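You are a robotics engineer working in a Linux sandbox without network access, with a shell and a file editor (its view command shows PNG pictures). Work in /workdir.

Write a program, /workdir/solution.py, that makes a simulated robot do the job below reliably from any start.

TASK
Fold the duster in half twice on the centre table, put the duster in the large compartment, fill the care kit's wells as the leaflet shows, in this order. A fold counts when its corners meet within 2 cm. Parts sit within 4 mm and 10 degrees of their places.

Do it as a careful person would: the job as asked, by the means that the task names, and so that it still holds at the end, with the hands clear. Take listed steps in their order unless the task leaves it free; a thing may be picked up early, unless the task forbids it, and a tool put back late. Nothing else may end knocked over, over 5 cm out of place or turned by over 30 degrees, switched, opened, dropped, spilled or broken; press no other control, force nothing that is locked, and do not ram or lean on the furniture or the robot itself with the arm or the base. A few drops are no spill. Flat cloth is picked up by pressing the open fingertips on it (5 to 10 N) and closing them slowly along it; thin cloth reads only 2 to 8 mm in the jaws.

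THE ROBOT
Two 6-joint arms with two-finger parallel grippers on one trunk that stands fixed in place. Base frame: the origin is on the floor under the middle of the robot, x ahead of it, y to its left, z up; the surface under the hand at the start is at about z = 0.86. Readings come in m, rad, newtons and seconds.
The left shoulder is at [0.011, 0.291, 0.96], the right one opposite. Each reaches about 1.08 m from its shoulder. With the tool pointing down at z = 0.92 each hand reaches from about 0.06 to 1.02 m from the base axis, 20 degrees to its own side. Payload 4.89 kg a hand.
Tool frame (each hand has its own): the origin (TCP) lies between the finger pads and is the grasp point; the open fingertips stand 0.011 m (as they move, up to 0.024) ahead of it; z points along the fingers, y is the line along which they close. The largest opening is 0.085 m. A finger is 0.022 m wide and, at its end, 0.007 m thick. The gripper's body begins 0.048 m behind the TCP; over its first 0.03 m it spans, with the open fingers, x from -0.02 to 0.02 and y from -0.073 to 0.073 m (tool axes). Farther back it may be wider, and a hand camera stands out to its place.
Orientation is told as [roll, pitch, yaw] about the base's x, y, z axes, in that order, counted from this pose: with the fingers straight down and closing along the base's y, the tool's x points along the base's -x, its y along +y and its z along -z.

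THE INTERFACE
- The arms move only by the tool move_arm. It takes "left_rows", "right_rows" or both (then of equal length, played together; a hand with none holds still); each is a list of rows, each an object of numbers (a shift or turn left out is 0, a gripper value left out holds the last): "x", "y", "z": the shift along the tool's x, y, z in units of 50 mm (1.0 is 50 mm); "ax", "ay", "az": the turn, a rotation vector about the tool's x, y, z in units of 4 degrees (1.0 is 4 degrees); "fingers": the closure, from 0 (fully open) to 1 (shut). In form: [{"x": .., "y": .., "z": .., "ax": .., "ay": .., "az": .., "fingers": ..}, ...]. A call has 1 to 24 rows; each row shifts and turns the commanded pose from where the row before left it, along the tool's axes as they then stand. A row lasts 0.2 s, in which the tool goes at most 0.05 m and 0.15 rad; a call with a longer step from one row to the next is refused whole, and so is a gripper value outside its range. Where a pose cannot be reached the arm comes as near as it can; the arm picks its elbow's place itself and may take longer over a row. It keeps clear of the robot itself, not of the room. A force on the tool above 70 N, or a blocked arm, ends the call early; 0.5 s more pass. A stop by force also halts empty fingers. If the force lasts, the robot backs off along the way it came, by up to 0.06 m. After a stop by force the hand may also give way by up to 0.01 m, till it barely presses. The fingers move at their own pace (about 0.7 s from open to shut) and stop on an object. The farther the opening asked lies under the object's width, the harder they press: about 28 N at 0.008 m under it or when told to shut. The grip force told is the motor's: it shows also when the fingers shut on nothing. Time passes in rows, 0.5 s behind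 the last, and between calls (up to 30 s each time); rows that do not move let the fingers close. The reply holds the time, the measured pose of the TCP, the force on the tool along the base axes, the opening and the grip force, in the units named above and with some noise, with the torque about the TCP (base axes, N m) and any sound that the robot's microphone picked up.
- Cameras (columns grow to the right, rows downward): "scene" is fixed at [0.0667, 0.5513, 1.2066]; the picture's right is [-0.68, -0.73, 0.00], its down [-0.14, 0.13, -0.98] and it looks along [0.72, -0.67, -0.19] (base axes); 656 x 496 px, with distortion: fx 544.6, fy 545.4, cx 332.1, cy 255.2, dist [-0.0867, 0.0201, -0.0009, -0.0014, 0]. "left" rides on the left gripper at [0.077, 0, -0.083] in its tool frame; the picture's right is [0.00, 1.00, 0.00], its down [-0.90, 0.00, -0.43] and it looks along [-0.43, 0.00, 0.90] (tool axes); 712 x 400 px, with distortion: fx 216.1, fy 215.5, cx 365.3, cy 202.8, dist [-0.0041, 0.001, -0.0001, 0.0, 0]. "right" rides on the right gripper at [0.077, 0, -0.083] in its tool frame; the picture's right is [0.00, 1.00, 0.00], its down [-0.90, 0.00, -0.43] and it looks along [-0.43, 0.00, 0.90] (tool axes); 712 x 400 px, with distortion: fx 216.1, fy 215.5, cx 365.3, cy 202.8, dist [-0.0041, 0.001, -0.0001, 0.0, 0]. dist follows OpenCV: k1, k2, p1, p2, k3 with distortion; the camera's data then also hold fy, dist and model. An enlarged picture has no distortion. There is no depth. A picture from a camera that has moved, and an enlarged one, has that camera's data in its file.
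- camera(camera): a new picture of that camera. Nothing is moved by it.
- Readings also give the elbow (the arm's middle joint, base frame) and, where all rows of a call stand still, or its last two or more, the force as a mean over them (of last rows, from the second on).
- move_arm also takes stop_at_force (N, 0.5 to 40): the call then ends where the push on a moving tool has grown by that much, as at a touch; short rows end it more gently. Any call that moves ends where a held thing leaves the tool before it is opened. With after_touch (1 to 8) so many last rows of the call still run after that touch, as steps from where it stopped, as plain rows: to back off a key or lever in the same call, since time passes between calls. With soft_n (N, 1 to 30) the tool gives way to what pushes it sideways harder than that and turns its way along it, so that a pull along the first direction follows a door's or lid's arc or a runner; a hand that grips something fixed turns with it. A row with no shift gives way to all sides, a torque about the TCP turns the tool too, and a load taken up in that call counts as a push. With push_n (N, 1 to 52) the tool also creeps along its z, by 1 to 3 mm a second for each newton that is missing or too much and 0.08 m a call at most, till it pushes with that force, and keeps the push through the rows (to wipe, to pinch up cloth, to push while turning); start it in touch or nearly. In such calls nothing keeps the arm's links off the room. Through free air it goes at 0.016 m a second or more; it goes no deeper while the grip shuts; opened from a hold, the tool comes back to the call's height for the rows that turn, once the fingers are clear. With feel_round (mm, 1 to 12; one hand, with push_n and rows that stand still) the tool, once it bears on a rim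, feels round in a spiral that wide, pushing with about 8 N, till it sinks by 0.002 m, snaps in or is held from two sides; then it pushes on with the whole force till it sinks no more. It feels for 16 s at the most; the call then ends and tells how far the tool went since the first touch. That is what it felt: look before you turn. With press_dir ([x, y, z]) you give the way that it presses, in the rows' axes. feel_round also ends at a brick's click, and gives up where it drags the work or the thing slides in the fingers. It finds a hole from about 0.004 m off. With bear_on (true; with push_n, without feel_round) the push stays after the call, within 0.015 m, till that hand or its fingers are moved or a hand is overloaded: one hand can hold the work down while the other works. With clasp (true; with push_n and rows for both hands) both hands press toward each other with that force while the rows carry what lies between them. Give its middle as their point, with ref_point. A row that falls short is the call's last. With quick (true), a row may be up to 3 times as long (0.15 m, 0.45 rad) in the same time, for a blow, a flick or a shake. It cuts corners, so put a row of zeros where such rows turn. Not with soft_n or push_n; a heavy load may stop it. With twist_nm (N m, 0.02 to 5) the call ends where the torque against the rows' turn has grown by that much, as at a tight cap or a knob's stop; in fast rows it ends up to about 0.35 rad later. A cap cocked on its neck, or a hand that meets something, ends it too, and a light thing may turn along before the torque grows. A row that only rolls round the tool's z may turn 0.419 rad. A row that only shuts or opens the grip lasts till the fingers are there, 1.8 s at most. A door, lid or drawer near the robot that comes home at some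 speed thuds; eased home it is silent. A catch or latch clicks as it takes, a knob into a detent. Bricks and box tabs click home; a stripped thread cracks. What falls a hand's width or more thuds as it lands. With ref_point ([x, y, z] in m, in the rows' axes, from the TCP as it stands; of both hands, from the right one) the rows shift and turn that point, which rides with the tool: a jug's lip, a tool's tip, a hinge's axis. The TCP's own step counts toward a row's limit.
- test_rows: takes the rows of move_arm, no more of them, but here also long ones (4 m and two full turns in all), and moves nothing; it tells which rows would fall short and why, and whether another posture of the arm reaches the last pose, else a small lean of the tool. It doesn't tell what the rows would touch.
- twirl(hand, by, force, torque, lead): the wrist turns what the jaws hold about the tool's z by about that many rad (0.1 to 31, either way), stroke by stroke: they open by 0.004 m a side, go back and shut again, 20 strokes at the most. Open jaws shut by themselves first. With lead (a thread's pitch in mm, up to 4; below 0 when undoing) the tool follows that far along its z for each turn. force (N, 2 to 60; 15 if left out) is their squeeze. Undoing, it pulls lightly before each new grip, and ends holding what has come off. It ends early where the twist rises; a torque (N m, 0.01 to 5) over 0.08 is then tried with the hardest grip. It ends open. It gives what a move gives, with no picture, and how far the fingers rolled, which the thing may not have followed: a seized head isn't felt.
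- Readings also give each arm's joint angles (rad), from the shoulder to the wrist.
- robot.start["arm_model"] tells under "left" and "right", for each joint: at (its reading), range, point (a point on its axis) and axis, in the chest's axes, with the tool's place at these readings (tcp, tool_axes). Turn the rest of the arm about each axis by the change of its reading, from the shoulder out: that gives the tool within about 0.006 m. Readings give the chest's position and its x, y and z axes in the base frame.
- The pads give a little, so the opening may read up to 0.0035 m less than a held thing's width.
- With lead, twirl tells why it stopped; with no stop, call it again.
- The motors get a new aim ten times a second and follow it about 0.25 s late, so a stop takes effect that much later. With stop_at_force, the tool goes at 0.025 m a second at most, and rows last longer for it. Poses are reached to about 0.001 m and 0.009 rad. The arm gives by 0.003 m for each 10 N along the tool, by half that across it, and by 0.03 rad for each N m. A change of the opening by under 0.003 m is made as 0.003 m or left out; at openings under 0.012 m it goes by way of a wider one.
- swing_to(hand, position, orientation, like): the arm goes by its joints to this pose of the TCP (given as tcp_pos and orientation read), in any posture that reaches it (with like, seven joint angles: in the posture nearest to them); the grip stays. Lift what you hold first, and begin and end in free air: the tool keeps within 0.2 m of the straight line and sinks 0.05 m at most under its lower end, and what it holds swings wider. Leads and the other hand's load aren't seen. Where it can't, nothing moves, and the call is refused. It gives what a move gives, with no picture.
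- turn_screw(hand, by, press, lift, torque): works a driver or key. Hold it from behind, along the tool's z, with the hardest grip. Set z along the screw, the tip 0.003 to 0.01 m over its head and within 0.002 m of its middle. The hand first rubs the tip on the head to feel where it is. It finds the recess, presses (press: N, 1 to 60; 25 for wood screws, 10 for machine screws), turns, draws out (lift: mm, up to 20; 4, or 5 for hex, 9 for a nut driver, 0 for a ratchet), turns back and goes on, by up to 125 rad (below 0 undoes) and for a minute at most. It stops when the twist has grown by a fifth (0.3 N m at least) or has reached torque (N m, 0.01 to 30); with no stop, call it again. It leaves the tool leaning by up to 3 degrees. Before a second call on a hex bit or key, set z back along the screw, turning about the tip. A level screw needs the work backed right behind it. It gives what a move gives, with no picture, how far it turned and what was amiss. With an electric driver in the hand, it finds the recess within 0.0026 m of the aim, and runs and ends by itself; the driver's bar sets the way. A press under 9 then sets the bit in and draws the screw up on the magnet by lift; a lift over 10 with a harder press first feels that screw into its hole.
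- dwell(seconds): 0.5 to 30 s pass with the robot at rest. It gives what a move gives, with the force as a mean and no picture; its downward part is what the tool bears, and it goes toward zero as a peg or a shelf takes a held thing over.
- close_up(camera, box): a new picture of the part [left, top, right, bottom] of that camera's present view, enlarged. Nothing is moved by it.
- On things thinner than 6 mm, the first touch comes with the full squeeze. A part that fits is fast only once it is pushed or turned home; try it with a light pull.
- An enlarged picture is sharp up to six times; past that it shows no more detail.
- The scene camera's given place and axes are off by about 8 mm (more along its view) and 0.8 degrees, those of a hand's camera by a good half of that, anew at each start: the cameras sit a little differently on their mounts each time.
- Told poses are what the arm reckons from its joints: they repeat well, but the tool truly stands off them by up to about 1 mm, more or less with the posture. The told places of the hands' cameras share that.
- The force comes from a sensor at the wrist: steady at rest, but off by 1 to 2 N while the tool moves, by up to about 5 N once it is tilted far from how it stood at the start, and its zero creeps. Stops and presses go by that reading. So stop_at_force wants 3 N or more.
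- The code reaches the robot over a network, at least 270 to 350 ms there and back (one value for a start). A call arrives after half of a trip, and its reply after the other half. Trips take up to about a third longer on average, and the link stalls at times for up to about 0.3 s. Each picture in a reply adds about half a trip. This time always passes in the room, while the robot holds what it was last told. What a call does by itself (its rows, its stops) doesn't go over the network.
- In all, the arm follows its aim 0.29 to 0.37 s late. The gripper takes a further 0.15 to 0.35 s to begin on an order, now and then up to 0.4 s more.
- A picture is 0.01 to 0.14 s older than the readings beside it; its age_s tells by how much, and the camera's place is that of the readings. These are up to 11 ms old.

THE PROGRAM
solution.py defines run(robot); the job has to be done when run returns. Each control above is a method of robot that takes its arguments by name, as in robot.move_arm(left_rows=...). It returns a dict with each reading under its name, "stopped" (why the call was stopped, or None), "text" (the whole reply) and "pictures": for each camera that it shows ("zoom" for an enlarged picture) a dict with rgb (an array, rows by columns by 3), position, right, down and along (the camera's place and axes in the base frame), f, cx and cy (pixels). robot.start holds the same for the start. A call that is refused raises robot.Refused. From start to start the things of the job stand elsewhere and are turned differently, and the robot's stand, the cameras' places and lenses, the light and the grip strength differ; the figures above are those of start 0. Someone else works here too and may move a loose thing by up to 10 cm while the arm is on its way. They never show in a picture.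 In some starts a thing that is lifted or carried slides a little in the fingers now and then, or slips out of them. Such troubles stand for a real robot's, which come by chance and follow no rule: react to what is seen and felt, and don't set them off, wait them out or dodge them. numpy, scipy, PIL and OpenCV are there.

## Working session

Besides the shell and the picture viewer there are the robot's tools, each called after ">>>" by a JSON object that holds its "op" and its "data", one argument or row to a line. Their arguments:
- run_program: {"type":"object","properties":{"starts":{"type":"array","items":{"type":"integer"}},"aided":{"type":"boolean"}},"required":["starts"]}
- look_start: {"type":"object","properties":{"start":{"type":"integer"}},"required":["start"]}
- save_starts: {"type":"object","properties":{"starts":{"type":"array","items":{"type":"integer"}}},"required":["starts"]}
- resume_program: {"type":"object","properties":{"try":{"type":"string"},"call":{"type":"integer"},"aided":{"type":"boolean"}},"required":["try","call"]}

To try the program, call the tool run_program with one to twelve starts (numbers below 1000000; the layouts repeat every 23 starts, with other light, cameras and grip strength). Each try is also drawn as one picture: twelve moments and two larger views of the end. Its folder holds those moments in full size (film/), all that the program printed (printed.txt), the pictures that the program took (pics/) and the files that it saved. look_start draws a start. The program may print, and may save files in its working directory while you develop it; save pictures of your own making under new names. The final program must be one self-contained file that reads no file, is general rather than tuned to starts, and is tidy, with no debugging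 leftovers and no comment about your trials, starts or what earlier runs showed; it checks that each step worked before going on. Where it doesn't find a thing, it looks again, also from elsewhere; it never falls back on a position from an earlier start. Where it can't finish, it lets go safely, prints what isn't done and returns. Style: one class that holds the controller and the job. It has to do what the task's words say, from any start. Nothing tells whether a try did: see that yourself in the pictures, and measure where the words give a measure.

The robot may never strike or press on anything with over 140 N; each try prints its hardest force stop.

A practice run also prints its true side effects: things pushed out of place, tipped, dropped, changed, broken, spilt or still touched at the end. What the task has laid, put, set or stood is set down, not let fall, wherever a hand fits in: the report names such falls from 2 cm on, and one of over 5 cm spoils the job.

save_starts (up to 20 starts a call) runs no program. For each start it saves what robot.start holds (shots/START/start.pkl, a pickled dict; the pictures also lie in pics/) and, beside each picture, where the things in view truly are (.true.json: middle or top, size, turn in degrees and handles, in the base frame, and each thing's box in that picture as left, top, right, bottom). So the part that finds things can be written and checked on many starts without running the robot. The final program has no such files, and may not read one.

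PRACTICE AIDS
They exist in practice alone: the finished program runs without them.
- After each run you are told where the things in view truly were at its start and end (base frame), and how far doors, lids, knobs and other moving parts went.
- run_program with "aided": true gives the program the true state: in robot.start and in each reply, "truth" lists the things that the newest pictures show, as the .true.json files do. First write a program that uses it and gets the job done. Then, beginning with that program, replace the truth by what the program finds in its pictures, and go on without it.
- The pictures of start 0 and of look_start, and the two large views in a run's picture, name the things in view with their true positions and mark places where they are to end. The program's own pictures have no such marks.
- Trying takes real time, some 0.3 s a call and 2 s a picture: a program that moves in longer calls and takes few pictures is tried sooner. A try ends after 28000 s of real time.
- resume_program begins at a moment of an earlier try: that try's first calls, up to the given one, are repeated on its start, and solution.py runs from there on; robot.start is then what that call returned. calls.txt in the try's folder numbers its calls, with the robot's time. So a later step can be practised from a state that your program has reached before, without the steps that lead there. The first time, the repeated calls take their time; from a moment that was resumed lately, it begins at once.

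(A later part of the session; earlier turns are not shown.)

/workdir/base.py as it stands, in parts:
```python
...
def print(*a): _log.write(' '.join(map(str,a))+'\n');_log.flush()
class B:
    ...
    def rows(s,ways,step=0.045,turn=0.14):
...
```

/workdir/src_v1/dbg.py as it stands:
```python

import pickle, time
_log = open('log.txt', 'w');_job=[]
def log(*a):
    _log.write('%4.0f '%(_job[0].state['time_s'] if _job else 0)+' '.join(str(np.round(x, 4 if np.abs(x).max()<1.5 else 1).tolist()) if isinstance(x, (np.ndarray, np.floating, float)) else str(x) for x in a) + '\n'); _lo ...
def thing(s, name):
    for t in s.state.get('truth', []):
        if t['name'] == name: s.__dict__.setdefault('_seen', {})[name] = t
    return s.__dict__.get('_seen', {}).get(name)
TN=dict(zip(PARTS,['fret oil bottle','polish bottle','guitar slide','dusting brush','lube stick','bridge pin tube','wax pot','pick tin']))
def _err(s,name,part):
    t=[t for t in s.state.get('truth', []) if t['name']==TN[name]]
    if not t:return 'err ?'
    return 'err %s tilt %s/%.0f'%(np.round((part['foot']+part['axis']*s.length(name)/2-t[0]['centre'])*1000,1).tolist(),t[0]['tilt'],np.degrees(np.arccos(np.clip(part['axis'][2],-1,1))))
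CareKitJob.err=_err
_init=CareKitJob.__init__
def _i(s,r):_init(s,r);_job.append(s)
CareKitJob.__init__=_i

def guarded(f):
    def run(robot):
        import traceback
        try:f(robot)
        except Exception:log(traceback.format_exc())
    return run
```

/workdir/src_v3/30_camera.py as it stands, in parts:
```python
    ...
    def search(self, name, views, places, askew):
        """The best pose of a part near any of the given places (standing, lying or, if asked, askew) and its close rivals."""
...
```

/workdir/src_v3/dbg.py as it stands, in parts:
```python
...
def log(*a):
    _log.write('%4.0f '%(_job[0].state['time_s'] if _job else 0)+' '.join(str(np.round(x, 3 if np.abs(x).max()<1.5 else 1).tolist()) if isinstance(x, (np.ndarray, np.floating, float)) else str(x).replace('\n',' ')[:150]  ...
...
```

```bash
cd /workdir; cat > fs.py <<'E'
# fold statistics from logs
import sys,re,glob,numpy as np
for f in sorted(glob.glob('runs/%s_start*/log.txt'%sys.argv[1]),key=lambda f:int(re.search(r'start(\d+)',f)[1])):
    o=[];pend=None;w=''
    for l in open(f):
        t=l.split()
        if len(t)<2:continue
        C=np.array([list(map(int,m)) for m in re.findall(r'\((-?\d+),(-?\d+),(-?\d+)\)',l)][:4])
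        def gaps(k):
            D=np.linalg.norm(C[:,None]-C,axis=-1)
            if k=='1':return '%d/%d'%min(((D[0,1],D[2,3]),(D[0,3],D[1,2])),key=max)
            return '%d'%D.max()
        if t[1]=='SPREAD':o.append('s' if t[2]=='tips' else ('S' if t[-1]=='0.0' else 'D') if t[3]=='True' else 'e');pend=None
        elif t[1]=='FOLD':pend=t[2];o.append(('\n  ' if pend=='1' else '| ')+'F%s@%s'%(pend,t[0])+(l[l.index('side')+4:l.index('span')].replace(' ','') if pend=='1' else ''))
        elif t[1]=='STOW':pend='2';o.append('| ST')
        elif t[1]=='lifted':
            w=eval(re.search(r'w (\[.*?\])',l)[1])
            if pend:o.append('w%.1f,%.1f'%tuple(w))
            elif min(w)<1.4:o[-1]+='x'
        elif t[1] in('hang','down') and pend:o.append(t[1][0]+gaps(pend))
        elif t[1]=='SEEN' and pend:o.append('=>'+gaps(pend)+' (%d %d)'%(float(t[4])*1e3,float(t[5])*1e3));pend=None
        elif t[1] in('END',):o.append(t[1]+' '+gaps('2'))
        elif t[1]=='TROUBLE':o.append('!'+' '.join(t[2:])[:40])
        elif t[1]=='STOP':o.append('~' if 'left the' in l else '^')
    print(f.split('/')[1][4:],' '.join(o))
E
python3 fs.py 018
```

```text
start3 s s Dx s ~x s D 
  F1@372[145,146,-50,-55] w2.4,2.4 h23/33 d6/23 =>5/23 (303 154) | F2@412 w3.5,8.9 h71 d71 =>71 (184 178) | ST w4.1,3.5 h132 d114 =>114 (194 190) s s ex D D e D 
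  F1@808[146,-124,-78,146] w2.4,2.4 h12/15 d6/11 =>6/11 (308 151) | F2@842 w3.2,3.5 h41 d32 =>32 (162 155) | ST w4.9,4.1 h47 d22 END 22
start4 s e 
  F1@196[-75,145,148,-132] w2.4,2.4 h11/21 d12/8 =>10/8 (306 155) | F2@230 w2.8,2.0 h72 d18 =>18 (162 159) | ST w4.8,3.2 h32 d21 =>21 (200 183) s ~x sx s s s e ^ !the arm was stopped: out of reach ^ e ^ !the arm was stopped: stopped in row 17 ( e ^ !the arm was stopped: stopped in row 17 ( e ^ !the arm was stopped: stopped in row 17 ( e ^ !the arm was stopped: stopped in row 17 ( e ^ !the arm was stopped: out of reach ^ e ^ !the arm was stopped: stopped in row 17 ( e ^ !the arm was stopped: stopped in row 17 ( e ^ !the arm was stopped: out of reach ^ e ^ !the arm was stopped: out of reach ^
start5 s e 
  F1@204[146,-144,-92,147] w2.3,2.3 h26/9 d11/8 =>11/7 (305 159) | F2@240 w3.6,3.2 h36 d41 =>40 (173 161) | ST w3.6,8.8 h43 d43 =>43 (171 157) sx s sx s e 
  F1@530[-105,-127,145,145] w2.7,2.3 h10/52 d14/13 =>13/13 (307 155) | F2@581 w4.8,2.7 h64 d34 =>34 (164 158) | ST w8.8,4.4 h63 d43 END 42
start7 s e ~x S ^ !the arms were stopped: out of reach ^ ^ ^ S e 
  F1@312[148,132,-126,-130] w2.4,2.4 h25/23 d21/27 =>21/26 (318 164) | F2@350 w10.3,3.2 h116 d116 =>113 (197 191) s e e e S ~x e S
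start10 s ~x s S 
  F1@269[147,145,-104,-104] w2.4,2.4 h35/23 d6/9 =>6/9 (302 154) | F2@310 w9.5,3.6 h51 d59 =>60 (174 165) | ST w3.2,4.4 h53 d48 =>48 (176 163) s s s e 
  F1@580[147,148,-135,-139] w2.4,2.4 h27/43 d9/29 =>9/27 (312 158) | F2@627 w3.2,5.6 h47 d39 =>39 (165 161) | ST w3.2,4.1 h39 d32 END 32
start11 s S ~x ^ s e s s s s S 
  F1@597[148,-138,-131,147] w2.3,2.3 h14/11 d8/9 =>8/9 (309 152) | F2@637 w2.6,3.6 h20 d25 =>26 (167 158) | ST w4.3,3.6 h32 d23 END 22
start16 sx s e 
  F1@368[147,-143,-143,146] w0.0,2.3 =>295/254 (309 299) 
  F1@399[146,-147,-107,146] ~ w0.0,2.3 =>295/228 (307 299) S 
  F1@476[-140,143,148,-123] w2.3,2.0 h29/31 d17/23 =>18/24 (306 157) | F2@510 w3.9,2.7 h69 d58 =>58 (171 165) | ST w5.9,6.6 h66 d85 =>82 (177 169) s s ~x !the duster lies out of the hands' reach !the duster lies out of the hands' reach !the duster lies out of the hands' reach !the duster lies out of the hands' reach !the duster lies out of the hands' reach !the duster lies out of the hands' reach !the duster lies out of the hands' reach !the duster lies out of the hands' reach !the duster lies out of the hands' reach !the duster lies out of the hands' reach !the duster lies out of the hands' reach !the duster lies out of the hands' reach !the duster lies out of the hands' reach
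start17 s s e 
  F1@285[145,-146,-137,148] w2.5,2.5 h10/38 d40/5 =>40/5 (303 153) | F2@324 w3.2,3.2 h49 d50 =>50 (167 165) | ST w5.5,3.5 h81 d75 =>74 (173 169) s s s e e e S S e 
  F1@800[-135,-150,148,148] w2.7,2.5 h13/5 d9/3 =>9/4 (306 152) | F2@849 w4.7,3.2 h39 d27 =>27 (166 156) | ST w7.3,6.5 h28 d12 END 14
start18 s e S 
  F1@282[147,151,-133,-135] w2.4,2.4 h39/20 d9/15 =>8/15 (304 154) | F2@323 w7.6,3.2 h49 d46 =>47 (175 161) | ST w6.4,8.4 h47 d44 =>45 (178 164) sx e ~x s ^ !the arm was stopped: stopped in row 14 ( s ^ !the arm was stopped: out of reach ^ sx s e D D 
  F1@742[147,-58,-59,146] w2.0,2.4 h26/26 d7/9 =>7/9 (308 151) | F2@780 w3.6,3.6 h20 d20 =>20 (160 157) | ST w7.6,7.6 h52 d30 END 26
start19 ~ !the arm was stopped: stopped in row 1 (r s D D 
  F1@336[-56,-56,147,150] w2.4,2.4 h7/17 d7/8 =>7/8 (303 158) | F2@377 w3.5,3.5 h21 d18 =>18 (157 156) | ST w4.6,3.8 h51 d35 =>34 (165 160) s ex e D 
  F1@638[147,150,-74,-91] w2.4,2.4 h28/3 d12/3 =>12/4 (300 156) | F2@671 w3.5,3.2 h32 d19 =>17 (164 155) | ST w3.8,3.5 h40 d28 END 27
start21 s e S e 
  F1@326[-135,-138,149,149] w2.6,2.6 h7/9 d6/7 =>4/7 (306 153) | F2@366 w5.8,3.2 h37 d16 =>17 (160 153) | ST w5.8,7.7 h37 d16 =>16 (159 152) s s e S S 
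  F1@686[147,150,-112,-140] w2.6,2.6 h19/10 d9/9 =>9/10 (305 154) | F2@722 w4.5,1.9 h63 d59 =>58 (173 173) | ST w3.8,6.1 h62 d51 END 52
start27 s e ex s s s D 
  F1@440[-42,-48,145,146] w2.4,2.4 h17/17 d9/5 =>11/5 (306 151) | F2@475 w9.9,3.1 h61 d65 =>65 (176 166) | ST w9.2,5.4 h81 d94 =>93 (183 161) s s e 
  F1@696[-150,119,150,-141] w2.7,2.0 h41/5 d36/9 =>37/8 (305 151) | F2@737 w3.1,3.1 h49 d36 =>34 (159 153) | ST w12.9,10.9 h48 d44 END 46
```

```bash
cd /workdir; cat > fd.py <<'E'
# fold details in the frame of the hands' line. per side: top corner minus bottom corner (length, along toward crease, z of top)
import sys,re,glob,numpy as np
want=sys.argv[2]
for f in sorted(glob.glob('runs/%s_start*/log.txt'%sys.argv[1]),key=lambda f:int(re.search(r'start(\d+)',f)[1])):
    on=False
    for l in open(f):
        t=l.split()
        if len(t)<2:continue
        if t[1] in('FOLD','SPREAD','STOW'):
            on=t[1]=='FOLD' and t[2]==want;rows=[];head='%-8s t%s c%s'%(f.split('/')[1][4:],t[0],t[3]);W=[]
            if on:p=re.search(r"'open': ([\d.]+).*'crease': ([\d.]+)",l);head+=' o%s k%s'%(p.groups() if p else ('',''))
        if on and t[1] in('pressed','shut','lifted','hang','down'):
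            P=np.array([list(map(int,m)) for m in re.findall(r'\((-?\d+),(-?\d+),(-?\d+)\)',l)]);C,T=P[:4].astype(float),P[4:].astype(float)
            if t[1]=='pressed':flip=np.linalg.norm(C.mean(0)-T[0])>np.linalg.norm(C.mean(0)-T[1])
            w=eval(re.search(r'w (\[.*?\])',l)[1])
            if flip:T=T[::-1];w=w[::-1]
            e=(T[1]-T[0])[:2];L=np.linalg.norm(e);e=e/L;n=np.array([e[1],-e[0]])
            R=np.c_[(C[:,:2]-T[0,:2])@n,(C[:,:2]-T[0,:2])@e,C[:,2]]
            if t[1]=='pressed':order=np.lexsort((-R[:,2],R[:,0]>0))
            R=R[order];ln=np.hypot(R[:,0],R[:,2]-(T[:,2].mean() if t[1]=='hang' else R[:,2]))
            if t[1]!='lifted':rows.append(t[1][0]+' '+' '.join('%3d,%3d'%(a,b) for a,b in zip(ln,R[:,1])))
            if t[1] in('shut','lifted'):W.append('%.1f,%.1f'%tuple(w))
            if t[1]=='down':print(head,'w',*W,'span %d'%L);print('    ',' | '.join(rows))
E
python3 fd.py 018 2
```

```text
start3   t412 c0.671 o0.045 k0.028 w 9.2,3.5 8.9,3.5 span 80
     p 134,-19 147,-27 149,-26 147,-21 | s 111,-15 129,-21 131,-29 130,-27 | h 121, -1 164, 41 132,-17 166, 40 | d 118,-13 160, 41 129,-23 161, 38
start3   t842 c0.671 o0.045 k0.028 w 3.5,6.7 3.5,3.2 span 80
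     p 141,-33 147,-25 147,-30 145,-23 | s 109,-39 131,-22 116,-43 125,-29 | h 113,-43 133,-28 128,-31 132,-19 | d 102,-45 121,-33 123,-39 127,-24
start4   t230 c0.906 o0.045 k0.028 w 6.9,6.0 2.8,2.0 span 74
     p 145,-38 141,-32 147,-26 152,-20 | s 127,-33 127,-26 125,-36 131,-32 | h 118,-43 140,-30 126,-36 141,-18 | d 117,-48 130,-37 113,-45 129,-39
start5   t240 c0.548 o0.045 k0.018 w 4.4,8.8 3.2,3.6 span 80
     p 144,-27 151,-24 148,-24 143,-14 | s 119,-36 135,-30 119,-35 124,-14 | h 121,-18 138,-13 112,-36 128, -6 | d 113,-15 131, -1 117,-38 124,  0
start5   t581 c0.631 o0.045 k0.018 w 4.4,4.8 2.7,4.8 span 90
     p 140,-34 152,-26 148,-34 143,-28 | s 111,-43 126,-36 130,-36 134,-26 | h 115,-47 140,-28 109,-54 141,-25 | d  97,-57 122,-44 116,-53 127,-39
start7   t350 c0.769 o0.056 k0.018 w 10.3,6.7 10.3,3.2 span 95
     p 158,  3 136,-10 155,-28 135,-20 | s 135,  6 114, -6 133,-33 113,-21 | h 160, 82 107,  6 127,-30 154, 43 | d 156, 61 107, -6 112,-46 145, 33
start10  t310 c0.457 o0.056 k0.018 w 3.6,10.0 3.6,9.5 span 84
     p 145,-32 148,-28 148,-35 146,-31 | s 118,-33 129,-26 119,-39 126,-29 | h 103,-54 128,-40 108,-48 134,-17 | d  80,-67 109,-53 107,-51 126,-28
start10  t627 c0.458 o0.056 k0.018 w 6.5,3.6 5.6,3.2 span 83
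     p 130,-24 150, -6 153,-35 145,-35 | s 107,-23 130, -6 119,-44 128,-28 | h 109,-23 137, -1 120,-39 141, -8 | d 101,-35 126, -5 130,-33 130,-17
start11  t637 c0.569 o0.056 k0.028 w 3.6,5.9 3.6,2.6 span 71
     p 144,-34 153,-32 146,-34 144,-30 | s 118,-32 132,-29 114,-39 115,-34 | h 108,-37 128,-35 116,-37 121,-27 | d  90,-47 111,-43 113,-41 110,-38
start16  t510 c1.128 o0.056 k0.028 w 6.2,5.9 3.9,2.7 span 75
     p 150,-34 153,-10 138,-30 143,-23 | s 120,-45 133,-14 114,-29 120,-23 | h 119,-41 150, 10 109,-41 117,-29 | d  99,-52 135, -8  93,-49  95,-39
start17  t324 c0.632 o0.056 k0.018 w 3.2,7.3 3.2,3.2 span 89
     p 147,-13 112,-33 147,-33 146,-31 | s 137, -6 103,-32 114,-38 114,-37 | h 143, 11 112,-26 119,-19 118, -9 | d 134,  1  98,-35 114,-30 113,-32
start17  t849 c0.629 o0.045 k0.018 w 5.3,4.7 3.2,4.7 span 95
     p 141,-33 149,-30 148,-34 147,-30 | s 112,-38 127,-33 125,-39 130,-32 | h 117,-42 132,-36 123,-43 131,-40 | d  99,-52 123,-38 123,-43 125,-41
start18  t323 c0.657 o0.056 k0.028 w 8.0,8.0 3.2,7.6 span 85
     p 138,-33 152,-27 149,-28 142,-25 | s 115,-37 133,-30 120,-31 122,-22 | h 106,-45 129,-39 119,-30 130, -1 | d  99,-51 119,-48 118,-36 124,-13
start18  t780 c0.631 o0.045 k0.018 w 6.4,3.6 3.6,3.6 span 92
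     p 144,-34 150,-27 150,-26 146,-20 | s 117,-35 128,-29 132,-30 131,-22 | h 125,-34 133,-31 125,-37 135,-23 | d 113,-40 124,-36 130,-38 129,-29
start19  t377 c0.794 o0.045 k0.018 w 7.3,5.9 3.5,3.5 span 86
     p 148,-36 144,-29 145,-25 151,-22 | s 133,-30 130,-26 121,-28 130,-25 | h 129,-39 138,-29 122,-42 139,-35 | d 128,-34 128,-30 112,-40 129,-32
start19  t671 c0.795 o0.045 k0.018 w 3.5,6.3 3.5,3.2 span 82
     p 142,-38 146,-35 148,-29 147,-25 | s 123,-35 129,-33 133,-28 133,-27 | h 121,-38 126,-34 125,-40 130,-33 | d 126,-40 127,-41 111,-48 115,-42
start21  t366 c0.661 o0.045 k0.028 w 6.1,6.1 3.2,5.8 span 89
     p 145,-26 148,-28 147,-31 144,-26 | s 128,-29 132,-31 131,-33 131,-25 | h 129,-30 138,-31 126,-38 133,-21 | d 118,-34 127,-32 131,-32 129,-24
start21  t722 c0.628 o0.045 k0.018 w 1.9,4.5 1.9,4.5 span 95
     p 151,-32 148,-24 138,-27 146,-19 | s 133,-29 140,-18 124,-26 139,-13 | h 129,-33 159, 15 129,-29 160, 17 | d 117,-42 152,  6 125,-32 152,  6
start27  t475 c1.126 o0.045 k0.028 w 9.9,3.7 9.9,3.1 span 73
     p 150,-32 146,-28 141,-34 150,-29 | s 132,-34 128,-30 122,-31 133,-26 | h 133,-30 154, 17 121,-28 158, 19 | d 129,-34 152,  8 111,-40 152, 10
start27  t737 c0.997 o0.056 k0.018 w 7.5,4.8 3.1,3.1 span 82
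     p 126,-11 149,-34 143,-32 147,-25 | s 101,-10 130,-30 121,-31 128,-20 | h 103, -8 134,-21 118,-27 133, -5 | d  89,-19 113,-38  92,-41 113,-25
```

```bash
cd /workdir; cat > f1.py <<'E'
# first fold details: corners (across, along outward, z) for rear-right, front-right, rear-left, front-left
import sys,re,glob,numpy as np
for f in sorted(glob.glob('runs/%s_start*/log.txt'%sys.argv[1]),key=lambda f:int(re.search(r'start(\d+)',f)[1])):
    on=False
    for l in open(f):
        t=l.split()
        if len(t)<2:continue
        if t[1] in('FOLD','SPREAD','STOW'):on=t[1]=='FOLD' and t[2]=='1';rows=[];head='%-8s t%s'%(f.split('/')[1][4:],t[0])
        if on and t[1] in('pressed','hang','down'):
            P=np.array([list(map(int,m)) for m in re.findall(r'\((-?\d+),(-?\d+),(-?\d+)\)',l)]);C,T=P[:4].astype(float),P[4:].astype(float)
            e=(T[1]-T[0])[:2];L=np.linalg.norm(e);e=e/L;n=np.array([e[1],-e[0]])
            R=np.c_[(C[:,:2]-T[0,:2])@n,(C[:,:2]-T[0,:2])@e,C[:,2]-(T[:,2].mean() if t[1]=='hang' else 0)]
            if t[1]=='pressed':order=np.lexsort((R[:,0],R[:,1]>L/2))
            R=R[order];R[2:,1]-=L;R[:2,1]*=-1
            rows.append(t[1][0]+' '+' '.join('%4d,%3d,%3d'%tuple(r) for r in R))
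            if t[1]=='down':print(head,' | '.join(rows))
E
python3 f1.py 018; echo; cat runs/01[5678]_start*/log.txt | grep SEEN | python3 -c "
import sys,re
o=[]
for l in sys.stdin:
    for m in re.findall(r'\((-?\d+),(-?\d+),(-?\d+)\)',l)[:4]:
        if int(m[0])<3 and int(m[2])>-200:o.append((int(m[0]),int(m[2])))
print(sorted(set(o)))"
```

```text
start3   t372 p -143, 25,  1   56,  8,  3 -145,  6, 16   50, 23,  2 | h    8, 21,-130   27,  8,-128  -17,  7,-127   13, 18,-135 | d -121, 23,  3 -115, 21,  1 -123,  6, 19 -131, 17,  1
start3   t808 p -147, 10,  1  123,-21,  1 -144, 13,  2   79, 16,  2 | h    0, 16,-128    9,  7,-127   -1,  7,-134   12, 15,-132 | d -122, 15,  3 -116, 14,  3 -133,  6,  4 -124, 13,  2
start4   t196 p -145, 12,  9   74, 10,  1 -146, 20,  2  132,-15,  8 | h  -22, 13,-130  -12, 18,-130  -34, 15,-130  -14,  8,-131 | d -126, 12, 11 -120, 18,  2 -130, 19,  6 -124, 16,  1
start5   t204 p -147, 29,  1  143,-13,  9 -147, 21,  1   92, 47, 10 | h    4, 27,-131   26, 14,-124    0, 17,-131    0, 27,-130 | d -124, 29,  9 -115, 22,  6 -127, 16,  2 -124, 24,  1
start5   t530 p -144, 25,  7  127,-10, 14 -145,  8,  1  104, 22, 22 | h  -24, 26,-128   23, 13,-112   -1, 11,-135   -1, 20,-130 | d -126, 27, 11 -120, 20,  1 -130, 11,  5 -121, 23,  4
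start7   t312 p -147, 35,  1  130,  8, 18 -132,  3,  3  126, 18, 17 | h   11, 36,-123   15, 12,-116    4,  0,-121   17, 19,-117 | d -124, 36,  1 -116, 16,  1 -118,  1,  3 -104, 25,  5
start10  t269 p -146, 15,  4  104, 14,  5 -143, 14,  5  104, -3, 44 | h  -22, 16,-129   12, 13,-125  -26,  9,-130   -3, 13,-131 | d -128, 17,  6 -125, 15,  1 -127, 13,  9 -123, 16,  1
start10  t580 p -145, 17,  5  140,  5, 15 -147,  2, 18  135, 19,  1 | h  -18, 13,-130    7,  2,-128  -27,  3,-124    9, 24,-113 | d -127,  9,  6 -127,  1,  1 -118,  8, 18 -101, 29,  7
start11  t597 p -148, 18,  7  137, 15, 17 -143, 14,  1  133, 14, 17 | h    2, 21,-131   15, 15,-128   12,  8,-126   20, 16,-124 | d -125, 21, 10 -121, 19,  3 -124, 10,  2 -122, 19,  1
start16  t476 p -142, 15, 22  139, 26, 14 -147, 18,  4  123,  0, 20 | h  -23, 16,-125    5, 21,-124    2, 16,-128   17, 10,-101 | d -128, 17, 19 -120, 22,  4 -130, 22,  4 -107, 23,  1
start17  t285 p -148, 16,  4  136, 15, 15 -146, -4,  1  143,  8, 12 | h  -28, 15,-128    9, 17,-126   -2,  4,-136   -2, 12,-130 | d -128, 17,  6 -125, 16,  1 -130, -3,  1 -109, 30, 11
start17  t800 p -149, 16,  3  148,  7,  1 -148,  7,  1  134, 15,  7 | h  -24, 14,-134  -20, 11,-133  -21, 10,-130   -9, 16,-132 | d -131, 13,  2 -128, 12,  1 -126,  9,  7 -123, 17,  2
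start18  t282 p -145, 21,  1  137,  0, 17 -150,  8,  3  133, 21, 13 | h  -16, 20,-131   19,  5,-121    3,  5,-133   17, 17,-125 | d -126, 19,  5 -122, 12,  1 -125,  9,  6 -119, 22,  1
start18  t742 p -147, 15,  1   58,  9,  5 -146, 17,  1   59, 17, 12 | h   -5, 17,-132   20, 11,-125  -11, 12,-134   15, 17,-133 | d -127, 17,  5 -121, 13,  4 -131, 14,  6 -124, 21,  5
start19  t336 p -149, 28,  1   56, 32,  3 -148, 23,  1   55,  8,  5 | h   18, 27,-130   24, 31,-128   -3, 21,-133   11, 12,-133 | d -125, 27,  3 -122, 33,  1 -126, 22,  3 -120, 17,  1
start19  t638 p -150, 18,  1   73, 12,  2 -146, 15,  2   90, -2,  1 | h   -5, 15,-134   -3, 14,-131   -8, 11,-131   19, 10,-126 | d -124, 20,  3 -121, 19,  1 -123, 13, 12 -120, 17,  1
start21  t326 p -150, 13,  1  136,  6,  1 -149, 11,  8  135, 16,  1 | h   -5, 14,-134   -2,  7,-128   -5, 14,-130    0, 19,-133 | d -129, 14, 10 -123, 11,  7 -129, 12, 11 -131, 16,  7
start21  t686 p -150, 11,  1  111,  8, 36 -147, 20,  1  139, -2,  5 | h    4, 11,-134    8, 19,-129  -19, 21,-130    0, 16,-128 | d -129,  9,  2 -122, 16,  1 -129, 21,  5 -121, 18,  1
start27  t440 p -146, 10,  4   41, 19,  3 -143, 19,  1   49,  2,  4 | h   -2, 11,-131   14, 15,-132   -9, 17,-131    4,  8,-134 | d -124, 10,  4 -119, 18,  1 -126, 17,  2 -122, 13,  1
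start27  t696 p -150, -4,  1  140, 26,  5 -119,  0, 18  149, 11, 11 | h   -8, 22,-131   -7, 17,-129  -21, -7,-106   -4, 22,-129 | d -129, 21,  4 -121, 25,  3 -109, -4, 20 -133, 18,  3

[(-38, -28), (-28, -26), (-27, -15), (-23, -12), (-19, 4), (-18, 3), (-16, -41), (-13, -50), (-13, -8), (-11, 1), (-11, 3), (-9, 1), (-6, 7), (-5, 3), (1, 1)]
```

View /workdir/start0/pics/000_scene.png

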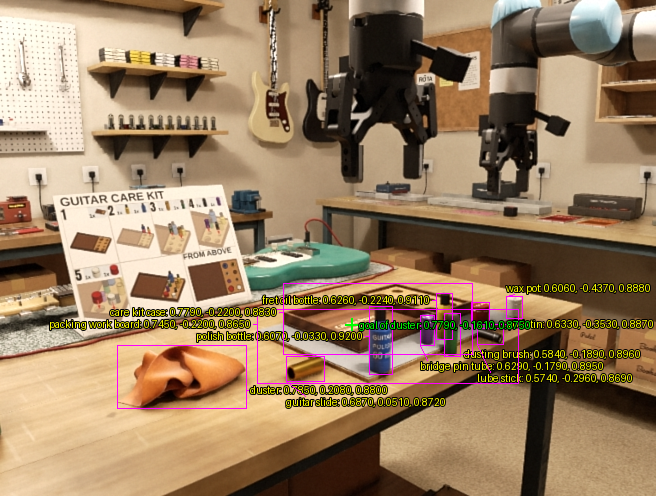

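```bash
cd /workdir && ls && wc -l src/*.py && cat mk.sh
```

```text
base.py
cl.py
cv.py
ds.py
e1.py
e10.py
e11.py
e12.py
e2.py
e3.py
e4.py
e5.py
e6.py
e7.py
e8.py
e9.py
ed.py
f1.py
fake.py
fd.py
fs.py
mk.sh
mont.py
pics
pl.py
ps.py
rp.py
runs
shots
solution.py
src
src_v1
src_v2
src_v3
start0
t1.py
t2.py
t3.py
t4.py
t5.py
t6.py
t7.py
t8.py
tmp
tr.py
v
w1.py
w2.py
w2h.py
w3.py
w4.py
x16.py
    75 src/00_head.py
   167 src/10_util.py
    71 src/15_cloth.py
   269 src/20_motion.py
   433 src/30_camera.py
   328 src/40_parts.py
   400 src/50_duster.py
    55 src/dbg.py
  1798 total
#!/bin/bash
cd /workdir; cat src/[0-8]*.py src/dbg.py "$@" > /workdir/solution.py
```

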